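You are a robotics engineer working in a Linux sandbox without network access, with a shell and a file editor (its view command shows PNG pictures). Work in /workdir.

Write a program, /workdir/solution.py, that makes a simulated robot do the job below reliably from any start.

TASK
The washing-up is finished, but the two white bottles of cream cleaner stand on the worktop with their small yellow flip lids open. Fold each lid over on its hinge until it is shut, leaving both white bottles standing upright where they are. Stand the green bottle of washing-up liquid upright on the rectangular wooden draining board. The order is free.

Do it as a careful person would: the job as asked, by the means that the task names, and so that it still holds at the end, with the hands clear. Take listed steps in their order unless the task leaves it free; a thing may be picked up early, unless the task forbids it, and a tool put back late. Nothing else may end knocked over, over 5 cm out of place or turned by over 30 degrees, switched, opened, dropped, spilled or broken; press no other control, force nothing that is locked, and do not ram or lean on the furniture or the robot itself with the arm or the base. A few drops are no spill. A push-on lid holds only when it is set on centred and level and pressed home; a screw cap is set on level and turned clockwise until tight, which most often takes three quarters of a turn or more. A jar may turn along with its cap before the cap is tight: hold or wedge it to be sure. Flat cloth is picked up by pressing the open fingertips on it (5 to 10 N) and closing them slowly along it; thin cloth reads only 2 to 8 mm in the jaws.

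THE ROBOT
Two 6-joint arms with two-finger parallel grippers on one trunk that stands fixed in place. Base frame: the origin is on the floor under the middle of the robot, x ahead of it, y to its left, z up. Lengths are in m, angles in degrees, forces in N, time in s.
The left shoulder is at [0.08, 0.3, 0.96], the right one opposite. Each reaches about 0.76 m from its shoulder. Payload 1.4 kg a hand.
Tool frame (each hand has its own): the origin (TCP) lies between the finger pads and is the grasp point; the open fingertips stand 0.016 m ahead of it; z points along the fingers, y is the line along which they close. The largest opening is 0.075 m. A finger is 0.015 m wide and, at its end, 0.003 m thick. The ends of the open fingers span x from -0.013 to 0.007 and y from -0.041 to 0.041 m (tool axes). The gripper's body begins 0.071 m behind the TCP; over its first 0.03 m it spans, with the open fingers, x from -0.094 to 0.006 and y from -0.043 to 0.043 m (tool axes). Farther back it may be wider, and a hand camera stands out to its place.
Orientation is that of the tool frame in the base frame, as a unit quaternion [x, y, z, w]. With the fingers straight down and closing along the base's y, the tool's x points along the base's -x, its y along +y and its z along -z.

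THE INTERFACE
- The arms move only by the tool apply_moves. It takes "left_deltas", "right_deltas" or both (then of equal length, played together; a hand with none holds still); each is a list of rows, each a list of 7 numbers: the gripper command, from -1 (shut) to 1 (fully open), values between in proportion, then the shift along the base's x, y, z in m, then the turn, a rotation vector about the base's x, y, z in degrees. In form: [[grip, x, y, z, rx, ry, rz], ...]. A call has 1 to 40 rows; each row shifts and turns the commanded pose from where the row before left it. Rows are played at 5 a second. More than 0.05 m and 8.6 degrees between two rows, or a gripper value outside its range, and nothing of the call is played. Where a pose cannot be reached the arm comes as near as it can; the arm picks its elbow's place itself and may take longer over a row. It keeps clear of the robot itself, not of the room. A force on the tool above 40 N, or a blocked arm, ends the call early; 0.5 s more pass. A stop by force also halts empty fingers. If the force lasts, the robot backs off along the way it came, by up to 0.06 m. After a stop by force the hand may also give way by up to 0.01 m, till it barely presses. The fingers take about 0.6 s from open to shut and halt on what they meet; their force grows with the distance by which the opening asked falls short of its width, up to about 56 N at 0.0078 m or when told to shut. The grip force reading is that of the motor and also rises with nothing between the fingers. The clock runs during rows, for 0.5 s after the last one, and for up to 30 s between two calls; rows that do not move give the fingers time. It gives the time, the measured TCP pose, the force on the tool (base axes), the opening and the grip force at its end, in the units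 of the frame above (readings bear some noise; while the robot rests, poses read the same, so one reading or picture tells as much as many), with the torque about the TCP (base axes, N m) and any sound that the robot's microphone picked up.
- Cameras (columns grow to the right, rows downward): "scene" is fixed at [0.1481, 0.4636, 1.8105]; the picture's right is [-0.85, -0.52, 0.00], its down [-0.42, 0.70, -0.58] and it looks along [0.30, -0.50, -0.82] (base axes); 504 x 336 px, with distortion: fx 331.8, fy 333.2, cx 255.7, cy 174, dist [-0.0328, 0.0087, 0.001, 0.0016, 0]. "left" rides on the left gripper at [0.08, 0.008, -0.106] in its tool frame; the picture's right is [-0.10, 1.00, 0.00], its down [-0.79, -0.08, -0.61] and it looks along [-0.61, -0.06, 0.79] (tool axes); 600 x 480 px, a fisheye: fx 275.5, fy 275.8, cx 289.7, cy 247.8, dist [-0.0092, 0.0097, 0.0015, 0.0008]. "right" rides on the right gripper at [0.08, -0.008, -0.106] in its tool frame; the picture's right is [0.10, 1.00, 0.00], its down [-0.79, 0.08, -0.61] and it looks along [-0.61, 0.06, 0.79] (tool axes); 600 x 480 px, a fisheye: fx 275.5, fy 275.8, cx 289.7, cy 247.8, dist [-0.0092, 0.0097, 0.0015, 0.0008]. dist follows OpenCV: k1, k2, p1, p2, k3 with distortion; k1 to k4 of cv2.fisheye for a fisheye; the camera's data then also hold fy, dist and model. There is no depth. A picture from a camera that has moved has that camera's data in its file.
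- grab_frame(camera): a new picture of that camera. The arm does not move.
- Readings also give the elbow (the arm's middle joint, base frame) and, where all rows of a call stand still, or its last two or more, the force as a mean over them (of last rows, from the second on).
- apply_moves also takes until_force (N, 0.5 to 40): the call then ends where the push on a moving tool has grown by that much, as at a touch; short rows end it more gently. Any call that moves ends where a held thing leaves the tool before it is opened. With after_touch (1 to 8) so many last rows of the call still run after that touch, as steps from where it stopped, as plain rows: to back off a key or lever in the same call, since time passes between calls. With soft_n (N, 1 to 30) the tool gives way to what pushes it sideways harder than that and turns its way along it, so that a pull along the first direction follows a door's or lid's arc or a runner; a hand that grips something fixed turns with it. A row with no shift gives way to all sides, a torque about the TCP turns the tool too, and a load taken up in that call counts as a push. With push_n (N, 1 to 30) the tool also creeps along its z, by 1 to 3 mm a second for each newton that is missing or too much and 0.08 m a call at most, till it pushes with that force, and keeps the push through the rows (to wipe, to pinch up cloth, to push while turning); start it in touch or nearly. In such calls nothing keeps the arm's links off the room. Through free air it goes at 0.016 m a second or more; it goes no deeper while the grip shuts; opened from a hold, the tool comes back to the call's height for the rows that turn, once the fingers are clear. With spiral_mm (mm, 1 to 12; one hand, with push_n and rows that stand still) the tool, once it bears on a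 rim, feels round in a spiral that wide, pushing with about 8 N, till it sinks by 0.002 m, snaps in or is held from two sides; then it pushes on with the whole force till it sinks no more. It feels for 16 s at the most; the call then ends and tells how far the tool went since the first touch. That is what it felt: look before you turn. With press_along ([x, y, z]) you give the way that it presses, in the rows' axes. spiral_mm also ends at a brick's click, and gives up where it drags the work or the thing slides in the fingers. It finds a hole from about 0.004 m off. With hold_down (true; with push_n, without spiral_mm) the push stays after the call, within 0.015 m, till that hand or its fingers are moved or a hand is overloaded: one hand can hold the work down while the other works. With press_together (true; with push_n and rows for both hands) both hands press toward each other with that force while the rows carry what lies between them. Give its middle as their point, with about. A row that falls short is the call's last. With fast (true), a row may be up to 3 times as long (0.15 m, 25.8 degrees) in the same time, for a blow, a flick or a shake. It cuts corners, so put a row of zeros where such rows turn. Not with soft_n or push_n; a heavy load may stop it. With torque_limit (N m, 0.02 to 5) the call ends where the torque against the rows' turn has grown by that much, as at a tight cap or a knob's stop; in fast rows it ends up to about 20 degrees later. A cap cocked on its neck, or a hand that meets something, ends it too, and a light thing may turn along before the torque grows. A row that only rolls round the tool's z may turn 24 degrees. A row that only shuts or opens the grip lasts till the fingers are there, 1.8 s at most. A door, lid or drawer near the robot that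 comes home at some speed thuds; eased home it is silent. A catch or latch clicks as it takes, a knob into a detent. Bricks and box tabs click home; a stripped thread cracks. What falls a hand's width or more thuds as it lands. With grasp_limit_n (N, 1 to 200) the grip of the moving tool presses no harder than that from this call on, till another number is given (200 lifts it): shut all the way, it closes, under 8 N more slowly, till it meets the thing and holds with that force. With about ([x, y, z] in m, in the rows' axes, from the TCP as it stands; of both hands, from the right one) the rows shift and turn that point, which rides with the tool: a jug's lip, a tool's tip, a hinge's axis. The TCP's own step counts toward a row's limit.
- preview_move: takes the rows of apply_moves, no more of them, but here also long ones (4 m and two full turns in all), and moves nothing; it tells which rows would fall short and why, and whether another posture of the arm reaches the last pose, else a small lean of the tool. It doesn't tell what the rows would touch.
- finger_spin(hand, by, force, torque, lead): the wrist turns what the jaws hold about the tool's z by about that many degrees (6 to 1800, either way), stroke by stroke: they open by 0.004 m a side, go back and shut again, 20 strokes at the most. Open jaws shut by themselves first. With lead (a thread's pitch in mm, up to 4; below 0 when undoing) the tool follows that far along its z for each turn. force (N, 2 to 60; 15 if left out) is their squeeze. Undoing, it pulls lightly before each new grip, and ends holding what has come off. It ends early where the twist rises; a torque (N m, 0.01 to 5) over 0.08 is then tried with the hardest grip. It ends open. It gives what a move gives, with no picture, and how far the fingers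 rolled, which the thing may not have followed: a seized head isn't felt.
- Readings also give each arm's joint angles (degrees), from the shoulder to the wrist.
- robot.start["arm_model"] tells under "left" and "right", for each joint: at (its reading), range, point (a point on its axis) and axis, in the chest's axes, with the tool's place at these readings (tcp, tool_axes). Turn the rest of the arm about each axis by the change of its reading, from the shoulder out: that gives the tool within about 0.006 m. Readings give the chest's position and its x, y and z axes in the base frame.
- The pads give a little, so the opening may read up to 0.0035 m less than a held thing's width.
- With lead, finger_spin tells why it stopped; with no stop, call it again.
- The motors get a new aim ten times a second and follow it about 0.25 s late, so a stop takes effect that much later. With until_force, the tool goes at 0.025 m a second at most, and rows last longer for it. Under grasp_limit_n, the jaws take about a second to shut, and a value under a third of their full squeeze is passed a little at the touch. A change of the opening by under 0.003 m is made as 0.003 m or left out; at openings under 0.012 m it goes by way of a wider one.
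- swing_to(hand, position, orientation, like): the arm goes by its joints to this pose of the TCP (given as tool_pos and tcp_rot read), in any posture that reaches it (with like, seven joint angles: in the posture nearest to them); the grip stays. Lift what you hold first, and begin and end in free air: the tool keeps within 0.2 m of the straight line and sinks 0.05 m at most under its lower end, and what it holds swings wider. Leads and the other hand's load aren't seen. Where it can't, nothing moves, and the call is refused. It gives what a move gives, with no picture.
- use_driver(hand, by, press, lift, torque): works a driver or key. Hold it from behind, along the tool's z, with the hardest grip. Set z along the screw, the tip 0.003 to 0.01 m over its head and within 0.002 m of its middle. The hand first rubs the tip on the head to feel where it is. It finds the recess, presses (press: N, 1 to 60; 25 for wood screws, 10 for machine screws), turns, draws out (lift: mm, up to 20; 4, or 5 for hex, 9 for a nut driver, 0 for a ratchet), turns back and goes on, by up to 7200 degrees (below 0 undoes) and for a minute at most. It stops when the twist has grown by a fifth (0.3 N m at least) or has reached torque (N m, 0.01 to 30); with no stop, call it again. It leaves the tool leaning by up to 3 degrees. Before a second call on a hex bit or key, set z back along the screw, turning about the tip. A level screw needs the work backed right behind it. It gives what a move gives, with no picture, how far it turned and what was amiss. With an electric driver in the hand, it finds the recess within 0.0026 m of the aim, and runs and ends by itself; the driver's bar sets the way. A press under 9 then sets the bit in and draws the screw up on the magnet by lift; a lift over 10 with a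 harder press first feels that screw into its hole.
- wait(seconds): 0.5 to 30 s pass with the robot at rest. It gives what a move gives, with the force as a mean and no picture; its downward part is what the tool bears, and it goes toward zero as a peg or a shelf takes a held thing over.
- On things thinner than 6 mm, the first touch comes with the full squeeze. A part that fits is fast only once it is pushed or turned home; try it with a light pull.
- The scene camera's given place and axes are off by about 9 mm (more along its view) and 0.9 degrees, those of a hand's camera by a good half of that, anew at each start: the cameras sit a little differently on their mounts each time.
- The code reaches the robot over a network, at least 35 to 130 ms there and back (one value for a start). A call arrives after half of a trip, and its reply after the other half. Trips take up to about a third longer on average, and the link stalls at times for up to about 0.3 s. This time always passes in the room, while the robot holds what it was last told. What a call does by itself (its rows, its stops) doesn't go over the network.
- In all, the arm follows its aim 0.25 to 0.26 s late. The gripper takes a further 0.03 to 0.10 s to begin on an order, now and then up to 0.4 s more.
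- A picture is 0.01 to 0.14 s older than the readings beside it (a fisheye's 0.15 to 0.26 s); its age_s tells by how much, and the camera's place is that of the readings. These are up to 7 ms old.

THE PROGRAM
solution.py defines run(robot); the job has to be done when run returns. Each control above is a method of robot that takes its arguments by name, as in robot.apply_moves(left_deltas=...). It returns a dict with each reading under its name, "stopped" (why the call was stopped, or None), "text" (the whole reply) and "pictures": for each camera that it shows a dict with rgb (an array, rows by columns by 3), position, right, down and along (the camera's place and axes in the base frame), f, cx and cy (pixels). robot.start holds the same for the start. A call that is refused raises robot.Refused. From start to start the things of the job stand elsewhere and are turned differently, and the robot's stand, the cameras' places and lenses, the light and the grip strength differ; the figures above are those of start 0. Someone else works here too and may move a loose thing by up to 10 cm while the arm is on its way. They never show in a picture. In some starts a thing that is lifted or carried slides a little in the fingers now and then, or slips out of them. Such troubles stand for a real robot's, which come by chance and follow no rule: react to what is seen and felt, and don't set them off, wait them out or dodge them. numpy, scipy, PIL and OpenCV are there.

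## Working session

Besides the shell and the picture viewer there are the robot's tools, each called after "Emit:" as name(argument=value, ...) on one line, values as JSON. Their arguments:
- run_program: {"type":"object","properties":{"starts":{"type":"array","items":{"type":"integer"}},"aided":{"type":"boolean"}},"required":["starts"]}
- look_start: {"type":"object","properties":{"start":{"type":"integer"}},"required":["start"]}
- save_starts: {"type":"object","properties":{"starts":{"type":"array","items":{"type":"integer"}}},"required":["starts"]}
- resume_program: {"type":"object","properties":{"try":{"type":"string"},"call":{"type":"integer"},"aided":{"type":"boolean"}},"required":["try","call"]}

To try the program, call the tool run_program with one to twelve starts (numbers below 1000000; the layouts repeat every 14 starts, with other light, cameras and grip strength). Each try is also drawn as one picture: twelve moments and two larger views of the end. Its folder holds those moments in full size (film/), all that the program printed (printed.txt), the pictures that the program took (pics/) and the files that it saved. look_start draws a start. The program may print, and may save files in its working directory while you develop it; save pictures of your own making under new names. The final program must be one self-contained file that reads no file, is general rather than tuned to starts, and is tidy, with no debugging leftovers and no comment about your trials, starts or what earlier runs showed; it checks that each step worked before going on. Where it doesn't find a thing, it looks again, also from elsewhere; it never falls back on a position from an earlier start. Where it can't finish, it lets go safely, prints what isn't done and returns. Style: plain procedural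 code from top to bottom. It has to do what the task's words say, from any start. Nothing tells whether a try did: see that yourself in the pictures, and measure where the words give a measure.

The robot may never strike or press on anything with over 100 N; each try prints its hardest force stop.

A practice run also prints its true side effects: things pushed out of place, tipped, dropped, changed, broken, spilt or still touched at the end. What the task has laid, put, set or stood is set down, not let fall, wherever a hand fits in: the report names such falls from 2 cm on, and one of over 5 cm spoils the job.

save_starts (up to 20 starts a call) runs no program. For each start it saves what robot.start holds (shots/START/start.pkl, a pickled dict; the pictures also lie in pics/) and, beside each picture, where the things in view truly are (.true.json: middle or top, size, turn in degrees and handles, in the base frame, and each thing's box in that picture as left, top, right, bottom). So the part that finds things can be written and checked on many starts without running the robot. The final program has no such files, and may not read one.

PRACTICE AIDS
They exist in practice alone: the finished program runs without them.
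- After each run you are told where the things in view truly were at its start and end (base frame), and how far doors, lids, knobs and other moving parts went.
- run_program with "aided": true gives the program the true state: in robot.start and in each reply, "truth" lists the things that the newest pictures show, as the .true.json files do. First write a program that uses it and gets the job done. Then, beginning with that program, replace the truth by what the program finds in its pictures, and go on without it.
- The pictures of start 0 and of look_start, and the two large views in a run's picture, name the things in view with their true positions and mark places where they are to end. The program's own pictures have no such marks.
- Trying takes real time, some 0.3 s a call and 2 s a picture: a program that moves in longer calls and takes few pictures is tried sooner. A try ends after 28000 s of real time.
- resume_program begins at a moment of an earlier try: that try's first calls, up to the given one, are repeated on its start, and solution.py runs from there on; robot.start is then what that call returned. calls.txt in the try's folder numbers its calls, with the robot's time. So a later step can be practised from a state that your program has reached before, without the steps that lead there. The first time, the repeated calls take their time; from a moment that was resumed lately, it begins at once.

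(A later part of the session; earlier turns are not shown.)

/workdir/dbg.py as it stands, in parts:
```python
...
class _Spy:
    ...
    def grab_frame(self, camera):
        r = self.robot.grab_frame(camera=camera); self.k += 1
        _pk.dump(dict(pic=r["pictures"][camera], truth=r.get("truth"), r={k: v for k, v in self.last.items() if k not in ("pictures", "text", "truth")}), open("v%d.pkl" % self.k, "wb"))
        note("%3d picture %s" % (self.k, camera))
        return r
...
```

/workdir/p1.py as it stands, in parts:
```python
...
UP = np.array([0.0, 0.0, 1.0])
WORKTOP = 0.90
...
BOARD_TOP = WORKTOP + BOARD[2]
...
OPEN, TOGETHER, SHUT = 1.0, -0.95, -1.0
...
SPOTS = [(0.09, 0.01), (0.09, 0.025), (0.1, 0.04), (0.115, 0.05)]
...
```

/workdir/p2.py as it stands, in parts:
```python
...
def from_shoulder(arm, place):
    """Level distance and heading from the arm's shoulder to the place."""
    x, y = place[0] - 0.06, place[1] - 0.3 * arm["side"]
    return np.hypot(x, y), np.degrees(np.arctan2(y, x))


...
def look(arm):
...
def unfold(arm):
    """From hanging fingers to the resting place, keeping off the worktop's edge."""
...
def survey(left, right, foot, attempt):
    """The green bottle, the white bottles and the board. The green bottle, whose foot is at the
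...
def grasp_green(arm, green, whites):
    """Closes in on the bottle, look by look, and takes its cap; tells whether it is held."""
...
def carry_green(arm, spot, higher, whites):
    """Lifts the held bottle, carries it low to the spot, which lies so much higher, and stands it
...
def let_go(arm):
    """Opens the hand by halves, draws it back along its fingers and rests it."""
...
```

```bash
cd /workdir && head -48 runs/037_start1009/calls.txt | cut -c1-200; ls runs/037_start1009/pics | head -50; cat dbg.py
```

```text
1 1.8 s apply_moves
2 3.4 s apply_moves
3 4.6 s apply_moves
4 6.4 s apply_moves
5 8.1 s apply_moves
6 9.9 s apply_moves
7 10.9 s apply_moves
8 11.0 s grab_frame
9 11.4 s grab_frame
10 11.5 s grab_frame
11 13.4 s apply_moves
12 13.5 s grab_frame
13 19.0 s apply_moves
14 19.1 s grab_frame
15 21.7 s apply_moves
16 21.8 s grab_frame
17 24.6 s apply_moves
18 25.6 s apply_moves
19 25.7 s grab_frame
20 27.5 s apply_moves
21 28.5 s apply_moves
22 28.6 s grab_frame
23 31.2 s apply_moves
24 33.9 s apply_moves
25 35.6 s apply_moves
26 37.3 s apply_moves
27 39.5 s apply_moves
28 41.9 s apply_moves
29 42.9 s apply_moves
30 43.0 s grab_frame
31 43.1 s grab_frame
32 43.2 s grab_frame
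33 44.8 s apply_moves
34 44.9 s grab_frame
35 49.1 s apply_moves
36 49.2 s grab_frame
37 51.3 s apply_moves
38 52.9 s apply_moves
39 54.0 s apply_moves
40 54.0 s grab_frame
41 54.2 s grab_frame
42 54.3 s grab_frame
43 56.1 s apply_moves
44 56.2 s grab_frame
45 60.2 s apply_moves
46 60.3 s grab_frame
47 62.3 s apply_moves
48 63.9 s apply_moves
000_left.json
000_left.png
000_right.json
000_right.png
000_scene.json
000_scene.png
009_right.json
009_right.png
010_scene.json
010_scene.png
011_left.json
011_left.png
013_right.json
013_right.png
016_right.json
016_right.png
018_right.json
018_right.png
022_right.json
022_right.png
025_right.json
025_right.png
036_right.json
036_right.png
037_scene.json
037_scene.png
038_left.json
038_left.png
040_right.json
040_right.png
043_right.json
043_right.png
047_right.json
047_right.png
048_scene.json
048_scene.png
049_left.json
049_left.png
051_right.json
051_right.png
054_right.json
054_right.png
058_right.json
058_right.png
059_scene.json
059_scene.png
060_left.json
060_left.png
062_right.json
062_right.png


import pickle as _pk
np.set_printoptions(precision=4, suppress=True, linewidth=200)
_LOG = open("log.txt", "w")
def note(*a):
    print(*a, file=_LOG, flush=True)
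class _Spy:
    def __init__(self, robot):
        self.robot, self.start, self.last, self.n, self.k = robot, robot.start, robot.start, 0, 0
    def tr(self, r):
        out = ""
        for t in r.get("truth") or []:
            if t["name"] == "washing-up liquid":
                out += " G %s tilt %s foot %s" % (t["centre"], t["tilt"], t["foot_top_z"][0])
            if "flip lid" in t["name"] and "now" in t:
                out += " %s %s%s" % ("L2" if "second" in t["name"] else "L1", t["now"], t["pivot"])
        return out
    def apply_moves(self, **kw):
        r = self.last = self.robot.apply_moves(**kw); self.k += 1
        for h in ("left", "right"):
            if h + "_deltas" in kw:
                rows = np.array(kw[h + "_deltas"]); R = Rotation.from_quat(r[h + "_tcp_rot"]).as_matrix()
                note("%3d t%.1f %s n%d g%.2f d%s r%s -> %s y%.1f d%.1f r%.1f F%s w%.4f/%.0f" % (
                    self.k, r["time"], h[0], len(rows), rows[-1, 0], np.round((rows[0, 1:4] if kw.get("fast") else rows[:, 1:4].sum(0)) * 1000).astype(int), np.round(rows[:, 4:].sum(0)).astype(int),
                    np.array(r[h + "_tool_pos"]), np.degrees(np.arctan2(R[1, 2], R[0, 2])), -np.degrees(np.arcsin(R[2, 2])), np.degrees(np.arcsin(R[2, 1])),
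                    np.round(r[h + "_wrist_force"]).astype(int), r[h + "_grip_width"], r[h + "_grasp_force"]),
                    "TAP" if kw.get("fast") else "", r["stopped"] or "", r.get("heard") or "", self.tr(r))
        return r
    def grab_frame(self, camera):
        r = self.robot.grab_frame(camera=camera); self.k += 1
        _pk.dump(dict(pic=r["pictures"][camera], truth=r.get("truth"), r={k: v for k, v in self.last.items() if k not in ("pictures", "text", "truth")}), open("v%d.pkl" % self.k, "wb"))
        note("%3d picture %s" % (self.k, camera))
        return r
    def __getattr__(self, name):
        self.k += 1
        return getattr(self.robot, name)
def _logged(f):
    def g(*a, **k):
        out = f(*a, **k); note("    ", f.__name__, out[1] if f.__name__ == "camera_mount" else out); return out
    return g
for _n in ("find_green", "find_cap", "find_whites", "find_board", "camera_mount"):
    globals()[_n] = _logged(globals()[_n])
_run = run
def run(robot):
    _run(_Spy(robot))
```

```bash
cd /workdir && cat p1.py
```

```text
"""Stands the washing-up liquid on the draining board and shuts the two flip lids."""
import cv2
import numpy as np
from scipy.ndimage import map_coordinates
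from scipy.spatial import ConvexHull
from scipy.spatial.transform import Rotation

UP = np.array([0.0, 0.0, 1.0])
WORKTOP = 0.90
BOARD = np.array([0.34, 0.20, 0.02])
BOARD_TOP = WORKTOP + BOARD[2]

# A bottle's place is the middle of the top of its neck (green) or of its collar (white).
GREEN_HEIGHT = 0.196
WHITE_HEIGHT = 0.205
CAP_RADIUS = 0.0191
HINGE = np.array([-0.02, 0.0, 0.002])

# Sections through the green bottle: depth below its place, half width, half thickness.
GREEN_SECTIONS = np.array([
    [0.196, 0.0317, 0.0194], [0.193, 0.0382, 0.0244], [0.166, 0.0396, 0.0250],
    [0.146, 0.0373, 0.0213], [0.123, 0.0342, 0.0195], [0.096, 0.0392, 0.0249],
    [0.081, 0.0396, 0.0246], [0.066, 0.0377, 0.0240], [0.046, 0.0290, 0.0188],
    [0.026, 0.0199, 0.0162], [0.011, 0.0133, 0.0129], [0.000, 0.0116, 0.0120]])

# Outline of a finger as its hand's camera sees it, in tool axes from the pad's face.
FINGER = np.array([
    [-0.0395, 0.0, -0.03], [-0.0057, 0.0, 0.0175], [0.0069, 0.0, 0.016],
    [0.0069, 0.0024, 0.016], [0.0084, 0.0062, -0.0126], [0.0084, 0.0177, -0.04]])

# What a white bottle shows: (colour, present or not, weight, points). A point is given from
# the bottle's place as (toward the camera, sideways, up) and is mirrored to the other side.
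COLLAR = [
    ("yellow", True, 1.0, [(.018, .004, -.004), (.018, .004, -.011),
                           (.012, .015, -.004), (.012, .015, -.011)]),
    ("yellow", False, 1.0, [(0, .023, -.005), (0, .023, -.011), (0, .028, -.011)]),
    ("pale", True, 1.0, [(.018, .004, -.019), (.013, .012, -.021), (.02, .008, -.03)])]
BODY = [
    ("pale", True, 0.8, [(.02, .012, -.05), (.02, .012, -.1), (.02, .012, -.14)]),
    ("pale", True, 0.5, [(.022, .01, -.196)]),
    ("pale", False, 0.3, [(.045, .01, -.21)])]

OPEN, TOGETHER, SHUT = 1.0, -0.95, -1.0
STILL = np.zeros(6)
TIP = np.array([0.007, 0.0, 0.016])                 # the lower corner of the shut fingers
LOOKOUTS = [(-0.2, 5), (-0.27, 12), (-0.12, -5)]    # the right hand's y and heading in a survey

# Where the green bottle may stand, best first: along and across the board from its middle.
SPOTS = [(0.09, 0.01), (0.09, 0.025), (0.1, 0.04), (0.115, 0.05)]
LIFT = 0.048                # how high it is carried
SAG, DROOP = 0.062, 10.5    # how far the arm sinks and the wrist dips under it

# Places of the fingertip in a cap's axes, and the lengths of the pushes that snap its lid home.
ON_LID, ABOVE_LID = np.array([0.008, 0.0, 0.005]), np.array([0.009, 0.0, 0.05])
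STROKES = (0.06, 0.07, 0.08, 0.09, 0.105, 0.12, 0.135, 0.149)


# ---------------------------------------------------------------- pictures

def unit(vectors):
    return vectors / (np.linalg.norm(vectors, axis=-1, keepdims=True) + 1e-12)


def apart(places, other):
    """Level distance."""
    return np.linalg.norm(places[..., :2] - other[:2], axis=-1)


def turn_by(vector):
    """Rotation matrix of a rotation vector in degrees."""
    return Rotation.from_rotvec(vector, degrees=True).as_matrix()


def ramp(values, low, high):
    return np.clip((values - low) / (high - low), 0, 1)


def sample(image, pixels):
    """The image's values at the pixels; not a number outside it."""
    return map_coordinates(image, [pixels[..., 1], pixels[..., 0]], order=1, cval=np.nan)


def on_hand(view):
    return view["model"] == "fisheye"


def project(view, points):
    x, y, z = np.moveaxis((points - view["position"]) @ view["axes"].T, -1, 0)
    k = view["dist"]
    if on_hand(view):
        radius = np.hypot(x, y) + 1e-12
        angle = np.arctan2(radius, z)
        scale = angle * np.polyval([k[3], k[2], k[1], k[0], 1], angle ** 2) / radius
    else:
        scale = np.polyval([k[1], k[0], 1], (x * x + y * y) / z ** 2) / z
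    return np.stack([x * scale * view["f"] + view["cx"], y * scale * view["fy"] + view["cy"]], -1)


def view_of(picture):
    """A picture with its camera's axes and a map from 0 to 1 for each colour."""
    r, g, b = np.moveaxis(cv2.GaussianBlur(picture["rgb"].astype(np.float32), (0, 0), 0.8), 2, 0)
    top = np.maximum(r, np.maximum(g, b))
    green = ramp((g - np.maximum(r, 0.3 * r + 0.7 * b)) / (g + 12), 0.05, 0.15)
    yellowish = (np.minimum(r, g) - b) / (top + 12)
    yellow = ramp(yellowish, 0.26, 0.40)
    pale = ramp(top, 70, 110) * (1 - yellow) * (1 - green)
    warmth = (r - b) / (r + 12)
    wood = (ramp(warmth, 0.10, 0.17) * ramp(g / (r + 1), 0.99, 0.94)
            * ramp((g - b) / (r + 12), 0.35, 0.28) * ramp(r, 60, 90))
    dark = ramp(top, 115, 85) * ramp(warmth, 0.17, 0.10) * (1 - green)
    axes = np.array([picture["right"], picture["down"], picture["along"]])
    return dict(picture, axes=axes, green=green, yellowish=yellowish, yellow=yellow, pale=pale,
                wood=wood, dark=dark)


def solve(misfit, start, spread, widths):
    """Robust least squares that keeps near the start; widths are the inlier bands in turn."""
    start, spread = np.array(start, float), np.array(spread, float)
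    values = start.copy()
    for width in np.repeat(widths, 2):
        errors = misfit(values)
        slopes = np.array([(misfit(values + d / 100) - errors) * 100 for d in np.diag(spread)])
        weights = 1 / (width + errors ** 2 / width) ** 2
        normal = (slopes * weights) @ slopes.T + np.eye(len(values))
        pull = (start - values) / spread - slopes @ (weights * errors)
        values += spread * np.linalg.solve(normal, pull)
    return values, misfit(values)


def camera_mount(view, position, axes, opening):
    """Place and axes of a hand's camera in its tool frame, from the open fingers' outline."""
    origin, frame = (view["position"] - position) @ axes, view["axes"] @ axes
    points, ways = [], []
    for side in (1, -1):
        corners = FINGER * [1, side, 1] + [0, side * opening / 2, 0]
        for a, b, count in zip(corners, corners[1:], (14, 3, 2, 10, 12)):
            points += [a + (b - a) * (i + 0.5) / count for i in range(count)]
            ways += [side * (b - a)] * count
    points, ways = np.array(points), np.array(ways)
    grey = cv2.GaussianBlur(view["rgb"].max(2).astype(np.float32), (0, 0), 0.8)
    soft = cv2.GaussianBlur(np.sqrt(grey), (0, 0), 2)

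    def camera(error):
        return dict(view, position=origin + error[:3] @ frame, axes=frame @ turn_by(error[3:]).T)

    def outline(error):
        trial = camera(error)
        pixels = project(trial, points)
        along = unit(project(trial, points + ways / 100) - pixels)
        return pixels, along[:, ::-1] * [1, -1]

    def contrast(error):
        pixels, out = outline(error)
        rise = sample(soft, pixels + 5 * out) - sample(soft, pixels - 5 * out)
        return np.nansum(np.minimum(rise, 3))

    across, deep = np.linspace(-0.018, 0.018, 13), np.linspace(-0.042, 0.042, 15)
    error = max((np.array([x, y, z, 0, 0, 0]) for x in across for y in across for z in deep),
                key=contrast)
    for reach in (10, 6, 3):
        pixels, out = outline(error)
        steps = np.arange(-reach, reach, 0.1)[:, None, None]
        rise = np.nan_to_num(sample(grey, pixels + (steps + 1) * out)
                             - sample(grey, pixels + (steps - 1) * out))
        edges, clear = pixels + steps[rise.argmax(0), 0] * out, rise.max(0) > 8
        error, left = solve(lambda e: ((outline(e)[0] - edges) * out).sum(1)[clear], error,
                            [0.02, 0.02, 0.03, 0.2, 0.2, 0.2], (reach / 2, reach / 4))
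    found = camera(error)
    return (found["position"], found["axes"]), np.sum(np.abs(left) < 1) / len(points)


# ---------------------------------------------------------------- finding things

def grid(middle, span, step):
    ranges = [np.arange(m - s, m + s + 1e-6, step) for m, s in zip(middle, span)]
    return np.stack(np.meshgrid(*ranges, indexing="ij"), -1)


def probe(view, colour, places, points):
    """The colour's map at points given from each place as (toward the camera, sideways, up)."""
    toward = unit((view["position"] - places) * [1, 1, 0])
    frames = np.stack([toward, np.cross(UP, toward), np.tile(UP, (len(places), 1))], 1)
    points = np.vstack([points, np.array(points) * [1, -1, 1]])
    return sample(view[colour], project(view, places[:, None] + points @ frames))


def likeness(view, pattern, places):
    """How well, from 0 to 1, the view shows the pattern at each of the places."""
    likely = sample(view["yellow"], project(view, places - 0.007 * UP)) > 0.5
    scores = likely.astype(float)
    for colour, present, weight, points in pattern:
        shown = probe(view, colour, places[likely], points)
        agreement = np.nan_to_num(shown if present else 1 - shown, nan=0.6).mean(1)
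        scores[likely] *= 1 - weight * (1 - agreement)
    return scores


def edge_points(view, mask):
    """The rims of a mask's patches, to a fraction of a pixel."""
    mask = mask.astype(np.uint8)
    rims = cv2.findContours(mask, cv2.RETR_EXTERNAL, cv2.CHAIN_APPROX_NONE)[0]
    pixels = np.vstack(rims)[:, 0].astype(float)
    soft = cv2.GaussianBlur(mask.astype(np.float32), (0, 0), 1.5)
    out = unit(np.array([sample(soft, pixels - d) - sample(soft, pixels + d) for d in np.eye(2)]).T)
    steps = np.arange(-3, 4.1, 0.5)
    lines = pixels + steps[:, None, None] * np.nan_to_num(out)
    shades = np.stack([sample(view["rgb"][..., i].astype(np.float32), lines) for i in range(3)], -1)
    change = shades[-1] - shades[0]
    passed = np.clip(((shades - shades[0]) * change).sum(2) / ((change ** 2).sum(1) + 1e-6), 0, 1)
    edges = pixels + (steps[-1] - 0.25 * (passed[1:] + passed[:-1]).sum(0))[:, None] * out
    return edges[np.isfinite(edges).all(1)]


def ring(a, b, height, x=0.0):
    angles = np.linspace(0, 2 * np.pi, 32, endpoint=False)
    return np.c_[x + a * np.cos(angles), b * np.sin(angles), np.full(32, height)]


def drum(radius, low, high, x=0.0):
    return np.vstack([ring(radius, radius, low, x), ring(radius, radius, high, x)])


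def green_shape(values, from_above):
    """Convex pieces of the green body, and the white cap where it hides some of them."""
    rings = [ring(a, b, -depth) for depth, a, b in GREEN_SECTIONS]
    pieces = [np.vstack(rings[i:j + 1]) for i, j in ((0, 4), (4, 5), (5, 9), (9, 10), (10, 11))]
    return pieces, [drum(0.0145, 0, 0.016)] if from_above else []


def cap_shape(values, from_above):
    """Collar and lid of a white bottle, and the neck where it hides some of them."""
    lid = drum(CAP_RADIUS, -0.0018, 0.0076, 0.0194) @ turn_by([0, -values[6], 0]).T + HINGE
    collar, neck = drum(CAP_RADIUS, -0.0139, -0.0006), drum(0.0185, -0.04, -0.0139)
    return [collar, lid], [] if from_above else [neck]


def frame_of(values):
    """Axes of a fitted thing; its values are place, lean about x and y, heading, lid angle."""
    return turn_by([values[3], values[4], 0]) @ turn_by(values[5] * UP)


def outline_distance(view, shape, values, pixels):
    """How far the pixels lie outside what is visible of the shape."""
    frame = frame_of(values)

    def beyond(piece):
        sides = ConvexHull(project(view, values[:3] + piece @ frame.T)).equations
        return (pixels @ sides[:, :2].T + sides[:, 2]).max(1)

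    pieces, covers = shape(values, view["position"][2] > values[2])
    distance = np.min([beyond(piece) for piece in pieces], 0)
    return np.max([distance] + [-beyond(cover) for cover in covers], 0)


def fit(view, edges, shape, start, spread, slack):
    """Fits the shape to edge points up to slack (m) off; also gives how many of them agree."""
    start = np.array(start, float)
    slack *= view["f"] / np.linalg.norm(start[:3] - view["position"])
    edges = edges[np.abs(outline_distance(view, shape, start, edges)) < 2 * slack]
    values, left = solve(lambda v: outline_distance(view, shape, v, edges), start, spread,
                         np.geomspace(slack, 0.8, 5))
    return values, np.sum(np.abs(left) < 1.5)


def best_fit(view, edges, shape, starts, spread, slacks):
    """The best of the fits from these starts, and the length of outline that agrees with it."""
    values, count = max((fit(view, edges, shape, start, spread, slack)
                         for start in starts for slack in slacks), key=lambda found: found[1])
    return values, count * np.linalg.norm(values[:3] - view["position"]) / view["f"]


def seeds(view, place, near, span):
    """Places within near +- span to fit from. A thing that merges with what is behind it looks
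    too big, so it may lie farther along its ray than it seems."""
    ray = place - view["position"]
    places = [place, place + 0.15 * ray, place + 0.3 * ray, np.array(near)]
    return [place for place in places if np.all(np.abs(place - near) < np.add(span, 0.01))]


def find_green(view, near, span):
    """Place, lean and heading of the green bottle within near +- span, or None."""
    places = grid(near, span, 0.006).reshape(-1, 3)
    places = places[sample(view["green"], project(view, places - 0.04 * UP)) > 0.5]
    if not len(places):
        return None
    depths = np.linspace(0.004, GREEN_HEIGHT - 0.002, 20)
    widths = np.interp(depths, GREEN_SECTIONS[::-1, 0], GREEN_SECTIONS[::-1, 1:].mean(1))
    points = [(0.5 * w, share * w, -d) for d, w in zip(depths, widths) for share in (0.25, 0.75)]
    label = np.tile(np.repeat(depths > 0.1, 2), 2) * probe(view, "pale", places, points)
    evidence = np.nansum(2 * probe(view, "green", places, points) - 1 + label, 1)
    place = places[np.argmax(evidence / ((places - view["position"]) ** 2).sum(1))]
    starts = [[*seed, 0, 0, heading] for seed in seeds(view, place, near, span)
              for heading in (30, 90, 150)]
    spread = [0.02, 0.02, span[2] / 3 + 0.002, 2, 0.5, 40]
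    edges = edge_points(view, view["green"] > 0.5)
    values, length = best_fit(view, edges, green_shape, starts, spread, [0.008])
    return values if length > (0.15 if span[0] > 0.2 else 0.09) else None


def find_cap(view, near, span, heading, angles):
    """Place, lean, heading and lid angle of a white bottle's cap, or None."""
    places = grid(near, span, 0.003).reshape(-1, 3)
    scores = likeness(view, COLLAR, places)
    if scores.max() < 0.4:
        return None
    best = places[scores.argmax()]
    beside = np.linalg.norm(np.cross(places - best, unit(best - view["position"])), axis=1)
    place = places[(beside < 0.01) & (scores > 0.9 * scores.max())].mean(0)
    starts = [[*seed, 0, 0, heading, angle] for seed in seeds(view, place, near, span)
              for angle in angles]
    spread = [0.015, 0.015, 0.015, 3, 3, 5, 20]
    edges = np.vstack([edge_points(view, view["yellowish"] > level) for level in (0.33, 0.16)])
    values, length = best_fit(view, edges, cap_shape, starts, spread, [0.004, 0.0015])
    return values if length > (0.2 if values[6] > 110 else 0.12) else None


def aimed(view, seen, true):
    """The view with its camera turned so that the point seen at one place lies at the other."""
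    turn = np.cross(unit(seen - view["position"]), unit(true - view["position"]))
    return dict(view, axes=view["axes"] @ turn_by(np.degrees(turn)).T)


def find_whites(views):
    """Places of the (up to two) white bottles on which the views agree best, from the left."""
    places = grid([0.55, 0, WORKTOP + WHITE_HEIGHT], [0.22, 0.6, 0.016], 0.004)
    total = 0
    for view in views:
        scores = likeness(view, COLLAR + BODY, places.reshape(-1, 3)).reshape(places.shape[:3])
        widened = cv2.dilate(scores.max(2), np.ones((7, 7)))
        total += cv2.GaussianBlur(widened, (0, 0), 2) / len(views)
    places, found = places.mean(2), []
    while len(found) < 2 and total.max() > 0.2:
        found.append(places[np.unravel_index(total.argmax(), total.shape)])
        total[apart(places, found[-1]) < 0.08] = 0
    return sorted(found, key=lambda place: -place[1])


def find_board(views):
    """Middle of the board and the way along it to the half that is free, or None. The scene camera
    counts most, since a hand's slight roll skews what it sees of the board from low down."""
    cells = grid([0.7, 0, WORKTOP + BOARD[2] / 2], [0.3, 0.65, 0], 0.005)[:, :, 0]
    weights = [1 if on_hand(view) else 4 for view in views]

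    def top_view(colour):
        maps = [np.nan_to_num(sample(view[colour], project(view, cells))) for view in views]
        return np.average(maps, 0, weights)

    wood, dark = top_view("wood"), top_view("dark")
    offsets = grid([0, 0, 0], [0.2, 0.2, 0], 0.005)[:, :, 0]
    frames = [turn_by(heading * UP) for heading in range(0, 180, 3)]
    covers = [np.all(np.abs(offsets @ frame.T) < BOARD / 2, 2) for frame in frames]
    scores = np.array([cv2.filter2D(wood - dark, -1, cover / cover.sum(),
                                    borderType=cv2.BORDER_CONSTANT) for cover in covers])
    if scores.max() < 0.15:
        return None
    best = scores.max((1, 2)).argmax()
    middle, way = cells[scores[best] > 0.97 * scores.max()].mean(0), frames[best][0]
    bare = [wood[apart(cells, middle + side * 0.09 * way) < 0.05].mean() for side in (1, -1)]
    return middle, way if bare[0] > bare[1] else -way
```

```bash
cd /workdir && python3 -c "
from PIL import Image
ims=[Image.open('runs/037_start1009/pics/%s_right.png'%n).convert('RGB').rotate(180) for n in ('013','016','018','022','025','036')]
m=Image.new('RGB',(1800,960))
for i,im in enumerate(ims): m.paste(im,((i%3)*600,(i//3)*480))
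m.save('tmp/m.png')
"; cat runs/037_start1009/pics/025_right.json | head -c 1500; cat p1.py p2.py dbg.py > solution.py; OMP_NUM_THREADS=1 python3 smoke.py 036_start85 | tail -3
```

```text
{"position": [0.3989, -0.2678, 1.0051], "right": [-0.1213, 0.9876, -0.0993], "down": [-0.612, 0.0044, 0.7909], "along": [0.7816, 0.1567, 0.6039], "f": 275.5, "cx": 289.7, "cy": 247.8, "fy": 275.8, "dist": [-0.0092, 0.0097, 0.0015, 0.0008], "model": "fisheye", "age_s": 0.228}r8 s9 l10 r12 r14 r16 r19 r27 s28 l29 r31 l34 l36 l40 l51 l56 r60 r63 r67 r72 r77 
smoke done 50 moves
```

View /workdir/tmp/m.png

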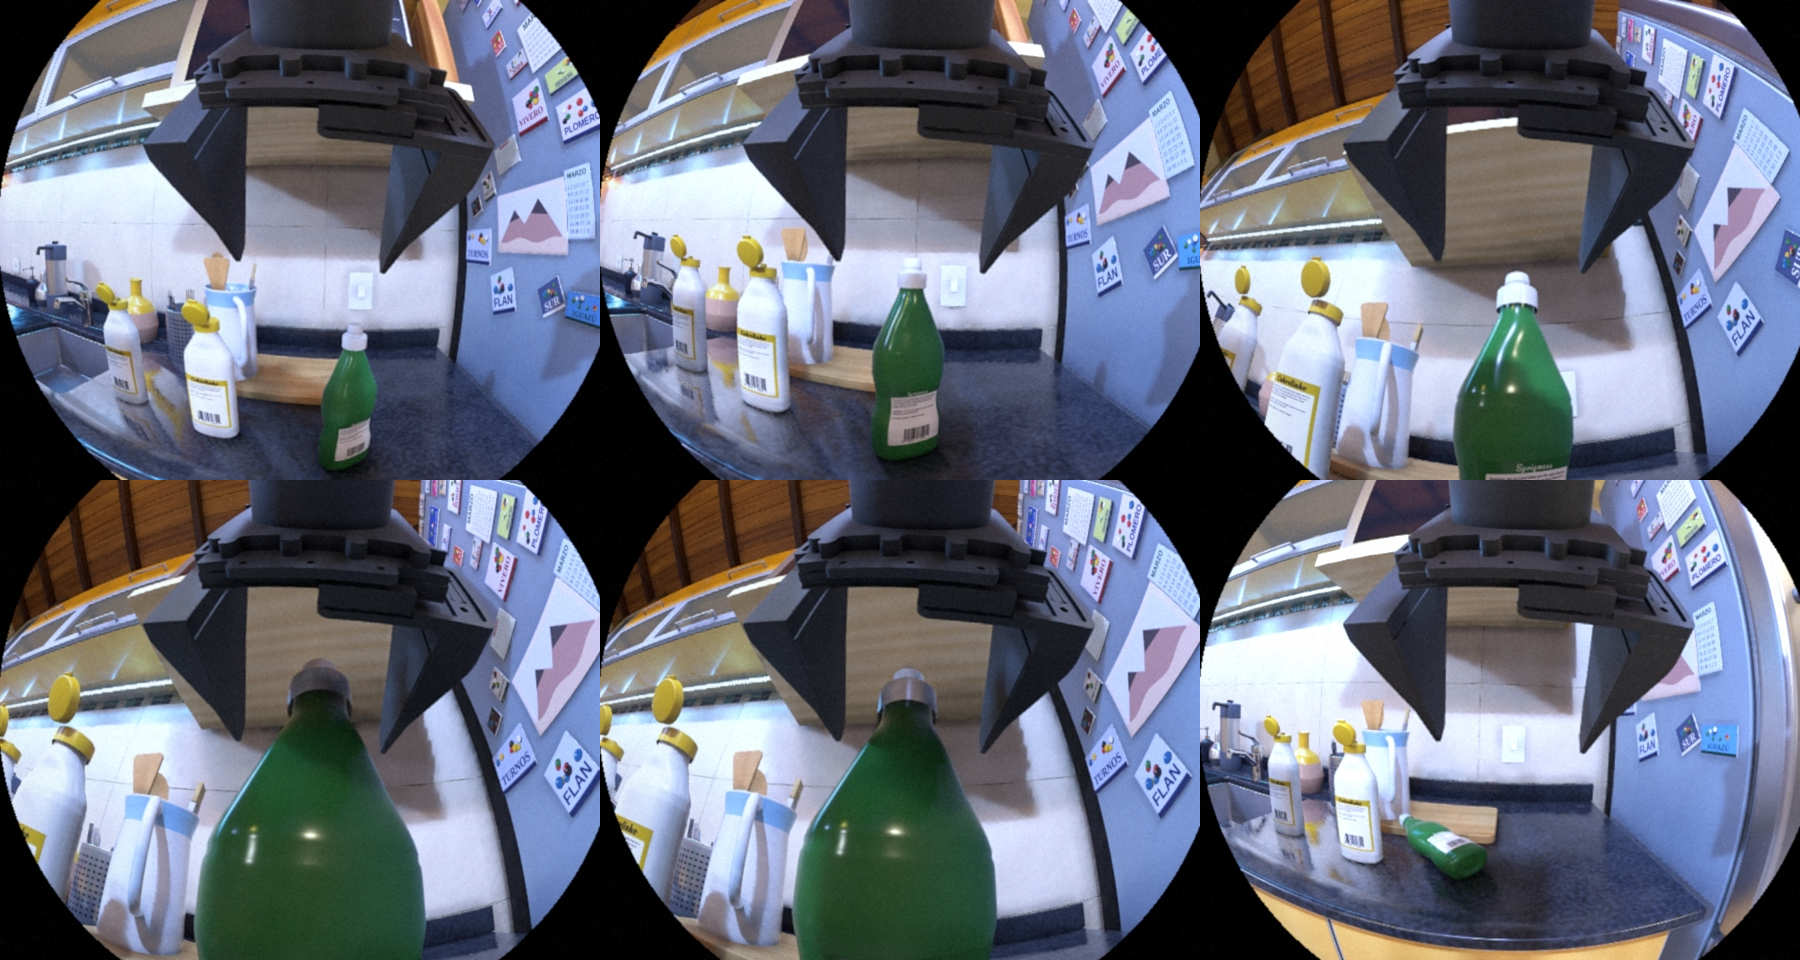

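```bash
cd /workdir && cat > e14.py <<'EOF'


def run(robot):
    common = dict(robot=robot, reading=robot.start, grip=OPEN, mount_share=-1, clicked=False)
    left, right = dict(common, hand="left", side=1), dict(common, hand="right", side=-1)
    unfold(right)
    unfold(left)
    green, whites, board = survey(left, right, WORKTOP, 0)
    middle, free = board
    nearer = np.cross(UP, free) * -np.sign(np.cross(UP, free)[0])
    spot = min((middle + a * free + b * nearer for a, b in SPOTS),
               key=lambda place: max(from_shoulder(right, place)[0], 0.69))
    print(grasp_green(right, green, whites), carry_green(right, spot, BOARD_TOP - WORKTOP, whites))
    print(right["reading"]["text"][:1500])
    look(right)
    robot.grab_frame(camera="scene")
    let_go(right)
    look(right)
EOF
cat p1.py p2.py e14.py dbg.py > solution.py
```

```text
(no output)
```

Emit:
run_program(starts=[1009], aided=true)

```text
start 1009: the program ran to its end; ended at 43 s after 28 calls; force stops 0; side effects: none; picture: runs/038_start1009/film.png
truly, at the start (base frame, m): cream cleaner flip lid middle [0.517, 0.17, 1.122], turned to 120.0 degrees (shut 0.0, open 150.0); second cream cleaner flip lid middle [0.497, -0.03, 1.122], turned to 120.0 degrees (shut 0.0, open 150.0); washing-up liquid middle [0.498, -0.241, 1.012], turned 124.0 degrees; draining board middle [0.75, -0.09, 0.91], turned -90.0 degrees; cream cleaner middle [0.55, 0.17, 1.003], turned 90.0 degrees; end top drawer middle [0.61, -0.277, 0.735], slid to 0.0 (shut 0.0, open 0.4); cream cleaner middle [0.53, -0.03, 1.003], turned 90.0 degrees; sink cupboard right door middle [0.423, 0.198, 0.481], turned to 0.0 degrees (shut 0.0, open 100.0)
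truly, at the end (base frame, m): cream cleaner flip lid middle [0.517, 0.17, 1.122], turned to 120.0 degrees (shut 0.0, open 150.0); second cream cleaner flip lid middle [0.497, -0.03, 1.122], turned to 120.0 degrees (shut 0.0, open 150.0); washing-up liquid middle [0.721, -0.152, 1.033], turned 127.0 degrees; draining board middle [0.75, -0.09, 0.91], turned -90.0 degrees; cream cleaner middle [0.55, 0.17, 1.003], turned 90.0 degrees; magnetic card middle [0.457, -0.598, 1.13], turned -180.0 degrees; cream cleaner middle [0.53, -0.03, 1.003], turned 90.0 degrees; magnetic note pad middle [0.476, -0.598, 1.291], turned -180.0 degrees; magnetic card middle [0.541, -0.598, 1.135], turned 180.0 degrees
truly, parts that move: cream cleaner flip lid turns from 0 (shut) to 150 (open) degrees: 120 at the start, 120 to 120 on the way, 120 at the end; second cream cleaner flip lid turns from 0 (shut) to 150 (open) degrees: 120 at the start, 120 to 120 on the way, 120 at the end; end top drawer slides from 0 (shut) to 400 (open) mm: 0 at the start, 0 to 0 on the way, 0 at the end; sink cupboard right door turns from 0 (shut) to 100 (open) degrees: 0 at the start, 0 to 0 on the way, 0 at the end; microwave timer turns from 0 (shut) to 280 (open) degrees: 0 at the start, 0 to 0 on the way, 0 at the end; worktop light switch turns from -10 (shut) to 10 (open) degrees: 10 at the start, 10 to 10 on the way, 10 at the end
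True True
time: 34.0
left_tool_pos: [0.2702, 0.2791, 1.142]
left_tcp_rot: [0.23, 0.868, -0.109, 0.426]
left_wrist_force: [0.4, -2.3, 1.4]
left_ft_torque: [0.03, 0.0, 0.13]
left_grip_width: 0.0749
left_grasp_force: 0.0
left_joint angles: [-14.0, -34.0, 0.0, 100.2, 70.7, 57.3, -30.4]
left_elbow: [-0.0641, 0.2689, 1.179]
right_tool_pos: [0.7281, -0.1721, 1.1057]
right_tcp_rot: [-0.065, 0.699, 0.072, 0.708]
right_wrist_force: [-1.9, -0.6, -1.4]
right_ft_torque: [-0.12, -0.12, 0.04]
right_grip_width: 0.0302
right_grasp_force: 49.6
right_joint angles: [10.7, 39.4, 0.0, 68.5, -18.7, 89.5, 0.6]
right_elbow: [0.2441, -0.265, 1.164]
right joints allow a turn about the tool's z of: [110.0, -110.0]
chest position: [-0.0, 0.0, 0.96]
chest axes: [[1.0, 0.0, 0.0], [0.0, 1.0, 0.0], [0.0, 0.0, 1.0]]
```

```bash
cd /workdir && cat runs/038_start1009/log.txt | cut -c1-220; cat > e15.py <<'EOF'


def run(robot):
    print(robot.start["text"][:1500])
    common = dict(robot=robot, reading=robot.start, grip=SHUT, mount_share=1, clicked=False)
    left, right = dict(common, hand="left", side=1), dict(common, hand="right", side=-1)
    robot.grab_frame(camera="right")
    robot.grab_frame(camera="scene")
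    r = robot.wait(seconds=1)
    print(r["text"][:900])
    robot.grab_frame(camera="right")
EOF
cat p1.py p2.py e15.py > solution.py
```

```text
  1 t1.8 r n6 g1.00 d[-35   0 126] r[  0 -15   0] -> [ 0.2696 -0.3005  1.0067] y1.0 d75.5 r0.2 F[ 0  0 -2] w0.0749/0     L1 120.0[0.53, 0.17, 1.107] L2 120.0[0.51, -0.03, 1.107] G [0.498, -0.241, 1.012] tilt 0 foot 0.9
  2 t3.4 r n5 g1.00 d[  1   0 113] r[  0 -26   0] -> [ 0.2688 -0.3003  1.1205] y-0.1 d49.9 r0.0 F[-1  0 -2] w0.0749/0     L1 120.0[0.53, 0.17, 1.107] L2 120.0[0.51, -0.03, 1.107] G [0.498, -0.241, 1.012] tilt 0 foot 0.9
  3 t4.6 r n3 g1.00 d[ 1 20 19] r[  0 -12   0] -> [ 0.2707 -0.279   1.1433] y0.0 d37.7 r0.0 F[ 0 -3  0] w0.0749/0     L1 120.0[0.53, 0.17, 1.107] L2 120.0[0.51, -0.03, 1.107] G [0.498, -0.241, 1.012] tilt 0 foot 0.9
  4 t6.4 l n6 g1.00 d[-35   0 124] r[  0 -16   0] -> [0.2688 0.2994 1.0069] y0.8 d75.2 r0.2 F[-1  1 -2] w0.0749/0     L1 120.0[0.53, 0.17, 1.107] L2 120.0[0.51, -0.03, 1.107] G [0.498, -0.241, 1.012] tilt 0 foot 0.9
  5 t8.1 l n5 g1.00 d[ -1   1 113] r[  0 -25   0] -> [0.2669 0.3028 1.1212] y-0.5 d49.9 r-0.3 F[-1  2 -4] w0.0749/0     L1 120.0[0.53, 0.17, 1.107] L2 120.0[0.51, -0.03, 1.107] G [0.498, -0.241, 1.012] tilt 0 foot 0.9
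  6 t9.9 l n6 g1.00 d[  3 -23  19] r[ -3 -12 -30] -> [0.2703 0.2789 1.1413] y-29.3 d38.0 r0.2 F[ 0 -3 -4] w0.0749/0     L1 120.0[0.53, 0.17, 1.107] L2 120.0[0.51, -0.03, 1.107] G [0.498, -0.241, 1.012] tilt 0 foot 0.9
  7 t11.1 r n2 g1.00 d[-1 -1 -3] r[0 0 0] -> [ 0.2703 -0.2803  1.1392] y-0.1 d38.2 r-0.1 F[-1  4  0] w0.0749/0     L1 120.0[0.53, 0.17, 1.107] L2 120.0[0.51, -0.03, 1.107] G [0.498, -0.241, 1.012] tilt 0 foot 0.9
  8 picture right
     camera_mount 0.9634146341463414
  9 picture scene
 10 picture left
     camera_mount 0.8902439024390244
 11 t13.8 r n6 g1.00 d[40 80 81] r[0 0 5] -> [ 0.3101 -0.1991  1.2182] y5.0 d37.7 r-0.0 F[ 0 -3 -5] w0.0749/0     L1 120.0[0.53, 0.17, 1.107] L2 120.0[0.51, -0.03, 1.107] G [0.498, -0.241, 1.012] tilt 0 foot 0.9
 12 picture right
     find_green [  0.4882  -0.2315   1.0801  -2.6976   0.4642 127.9488]
     find_green [  0.5021  -0.2555   1.0963   3.0772   0.111  101.4047]
     find_green [  0.5026  -0.2655   1.0583  -4.0792   0.5672 125.4736]
     find_green [  0.4882  -0.2377   1.0884  -2.9139  -0.6731 123.9362]
     find_whites [array([0.514, 0.168, 1.105]), array([ 0.518, -0.024,  1.105])]
     find_board (array([ 0.7354, -0.0842,  0.91  ]), array([ 0., -1.,  0.]))
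 13 t19.1 r n6 g1.00 d[  40  -59 -105] r[ 1 -8  3] -> [ 0.3509 -0.2595  1.1158] y7.9 d30.4 r-0.0 F[2 1 3] w0.0749/0     L1 120.0[0.53, 0.17, 1.107] L2 120.0[0.51, -0.03, 1.107] G [0.498, -0.241, 1.012] tilt 0 foot 0.9
 14 picture right
     find_green [  0.498   -0.2355   1.0849  -3.0807   0.7495 127.7044]
 15 t21.9 r n6 g1.00 d[ 73  13 -33] r[  4 -30   0] -> [ 0.4224 -0.2463  1.0868] y8.7 d-0.8 r0.0 F[0 0 3] w0.0749/0     L1 120.0[0.53, 0.17, 1.107] L2 120.0[0.51, -0.03, 1.107] G [0.498, -0.241, 1.012] tilt 0 foot 0.9
 16 picture right
     find_green [ 0.5019 -0.2423  1.0816 -0.9314  0.2625 67.0086]
 17 t24.7 r n7 g1.00 d[80  4 -7] r[ 0  1 -1] -> [ 0.5003 -0.2398  1.0703] y7.8 d1.1 r-0.1 F[-6  0 -1] w0.0749/0     L1 120.0[0.53, 0.17, 1.107] L2 120.0[0.51, -0.03, 1.107] G [0.498, -0.241, 1.012] tilt 0 foot 0.9
 18 t25.7 r n2 g1.00 d[ 2 -2  9] r[ 0 -1  0] -> [ 0.5027 -0.2427  1.078 ] y7.3 d-0.0 r0.0 F[-2  1  0] w0.0749/0     L1 120.0[0.53, 0.17, 1.107] L2 120.0[0.51, -0.03, 1.107] G [0.498, -0.241, 1.012] tilt 0 foot 0.9
 19 picture right
     find_green [  0.5027  -0.2441   1.0846  -5.5599  -0.1336 131.3001]
 20 t28.2 r n4 g-1.00 d[0 0 0] r[0 0 0] -> [ 0.5037 -0.2461  1.0801] y6.5 d-0.3 r-1.2 F[-3  0  0] w0.0317/49     L1 120.0[0.53, 0.17, 1.107] L2 120.0[0.51, -0.03, 1.107] G [0.498, -0.242, 1.013] tilt 1 foot 0.9
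 21 t34.0 r n26 g-1.00 d[222  72  14] r[0 1 4] -> [ 0.7281 -0.1721  1.1057] y11.1 d-0.8 r0.5 F[-2 -1 -1] w0.0302/50     L1 120.0[0.53, 0.17, 1.107] L2 120.0[0.51, -0.03, 1.107] G [0.722, -0.161, 1.034] tilt 5 foot 0.918
 22 picture right
 23 picture scene
 24 t35.8 r n4 g0.10 d[0 0 0] r[0 0 0] -> [ 0.7277 -0.1713  1.1056] y11.3 d-0.8 r0.8 F[3 0 2] w0.0411/0     L1 120.0[0.53, 0.17, 1.107] L2 120.0[0.51, -0.03, 1.107] G [0.72, -0.157, 1.034] tilt 3 foot 0.919
 25 t37.5 r n4 g1.00 d[0 0 0] r[0 0 0] -> [ 0.7273 -0.1712  1.104 ] y11.6 d-0.7 r0.8 F[4 1 1] w0.0749/0     L1 120.0[0.53, 0.17, 1.107] L2 120.0[0.51, -0.03, 1.107] G [0.72, -0.152, 1.033] tilt 0 foot 0.92
 26 t41.0 r n14 g1.00 d[-379  -78    0] r[0 0 0] -> [ 0.3463 -0.2487  1.1062] y11.2 d-0.6 r0.8 F[1 1 3] w0.0749/0     L1 120.0[0.53, 0.17, 1.107] L2 120.0[0.51, -0.03, 1.107] G [0.721, -0.152, 1.033] tilt 0 foot 0.92
 27 t43.0 r n7 g1.00 d[-76 -31  34] r[ -4  38 -11] -> [ 0.2707 -0.2791  1.1301] y0.3 d39.0 r0.2 F[ 0 -3 -2] w0.0749/0     L1 120.0[0.53, 0.17, 1.107] L2 120.0[0.51, -0.03, 1.107] G [0.721, -0.152, 1.033] tilt 0 foot 0.92
 28 picture right
```

Emit:
resume_program(try="037_start1009", call=24, aided=true)

```text
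start 1009: the program ran to its end; ended at 36 s after 4 calls; force stops 0; side effects: washing up liquid tipped; picture: runs/039_start1009/film.png
truly, at the start (base frame, m): cream cleaner flip lid middle [0.517, 0.17, 1.122], turned to 120.0 degrees (shut 0.0, open 150.0); second cream cleaner flip lid middle [0.497, -0.03, 1.122], turned to 120.0 degrees (shut 0.0, open 150.0); washing-up liquid middle [0.498, -0.241, 1.012], turned 124.0 degrees; draining board middle [0.75, -0.09, 0.91], turned -90.0 degrees; cream cleaner middle [0.55, 0.17, 1.003], turned 90.0 degrees; end top drawer middle [0.61, -0.277, 0.735], slid to 0.0 (shut 0.0, open 0.4); cream cleaner middle [0.53, -0.03, 1.003], turned 90.0 degrees; sink cupboard right door middle [0.423, 0.198, 0.481], turned to 0.0 degrees (shut 0.0, open 100.0)
truly, at the end (base frame, m): cream cleaner flip lid middle [0.517, 0.17, 1.122], turned to 120.0 degrees (shut 0.0, open 150.0); second cream cleaner flip lid middle [0.497, -0.03, 1.122], turned to 120.0 degrees (shut 0.0, open 150.0); washing-up liquid middle [0.593, -0.144, 0.931], turned 139.0 degrees; draining board middle [0.75, -0.09, 0.91], turned -90.0 degrees; cream cleaner middle [0.53, -0.03, 1.003], turned 90.0 degrees; pastry brush middle [0.751, -0.023, 1.05], turned -67.0 degrees; wooden spatula middle [0.702, 0.017, 1.056], turned 164.0 degrees; cream cleaner middle [0.55, 0.17, 1.003], turned 90.0 degrees; enamel jug middle [0.706, -0.01, 1.02], turned -148.0 degrees; magnetic note pad middle [0.476, -0.598, 1.291], turned -180.0 degrees; microwave timer middle [0.558, -0.303, 1.573], turned to 0.0 degrees (shut 0.0, open 280.0); magnetic landscape picture middle [0.618, -0.598, 1.274], turned -180.0 degrees; wooden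 spoon middle [0.755, 0.041, 1.06], turned 64.0 degrees; magnetic card middle [0.702, -0.598, 1.121], turned 180.0 degrees; magnetic card middle [0.445, -0.598, 1.425], turned -180.0 degrees
truly, parts that move: cream cleaner flip lid turns from 0 (shut) to 150 (open) degrees: 120 at the start, 120 to 120 on the way, 120 at the end; second cream cleaner flip lid turns from 0 (shut) to 150 (open) degrees: 120 at the start, 120 to 120 on the way, 120 at the end; end top drawer slides from 0 (shut) to 400 (open) mm: 0 at the start, 0 to 0 on the way, 0 at the end; sink cupboard right door turns from 0 (shut) to 100 (open) degrees: 0 at the start, 0 to 0 on the way, 0 at the end; microwave timer turns from 0 (shut) to 280 (open) degrees: 0 at the start, 0 to 0 on the way, 0 at the end
time: 33.9
left_tool_pos: [0.2701, 0.2791, 1.1421]
left_tcp_rot: [0.229, 0.868, -0.108, 0.427]
left_wrist_force: [-0.2, -0.7, -0.1]
left_ft_torque: [-0.01, -0.01, -0.02]
left_grip_width: 0.0749
left_grasp_force: 0.2
left_joint angles: [-14.0, -34.2, 0.0, 100.4, 70.5, 57.3, -30.3]
left_elbow: [-0.0651, 0.2691, 1.178]
right_tool_pos: [0.5393, -0.2366, 1.1917]
right_tcp_rot: [-0.041, 0.641, 0.051, 0.764]
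right_wrist_force: [-0.2, 0.8, -0.1]
right_ft_torque: [0.01, 0.04, -0.02]
right_grip_width: 0.0
right_grasp_force: 39.2
right_joint angles: [7.5, -6.9, 0.0, 117.2, -30.3, 90.0, 0.2]
right_elbow: [0.0489, -0.3011, 1.2219]
right joints allow a turn about the tool's z of: [110.0, -110.0]
chest position: [-0.0, 0.0, 0.96]
chest axes: [[1.0, 0.0, 0.0], [0.0, 1.0, 0.0], [0.0, 0.0, 1.0]]
stopped in row 9 (right hand): the held thing left the tool; the commanded pose is now the measured one
time: 35.7
left_tool_pos: [0.2701, 0.2791, 1.1421]
left_tcp_rot: [0.229, 0.868, -0.108, 0.427]
left_wrist_force: [0.8, -0.6, 1.3]
left_mean force: [-0.28, -0.52, -0.23]
left_ft_torque: [-0.02, 0.03, -0.01]
left_grip_width: 0.0749
left_grasp_force: 0.1
left_joint angles: [-14.0, -34.2, 0.0, 100.3, 70.5, 57.3, -30.3]
left_elbow: [-0.0651, 0.2691, 1.178]
right_tool_pos: [0.5393, -0.2366, 1.1917]
right_tcp_rot: [-0.041, 0.641, 0.051, 0.764]
right_wrist_force: [-0.2, -0.3, 0.8]
right_mean force: [0.0, -0.34, 0.04]
right_ft_torque: [0.02, -0.03, 0.01]
right_grip_width: 0.0
right_grasp_force: 39.1
right_joint angles: [7.5, -6.8, 0.0, 117.2, -30.3, 90.0, 0.2]
right_elbow: [0.0489, -0.3011, 1.2219]
chest position: [-0.0, 0.0, 0.96]
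chest axes: [[1.0, 0.0, 0.0], [0.0, 1.0, 0.0], [0.0, 0.0, 1.0]]
```

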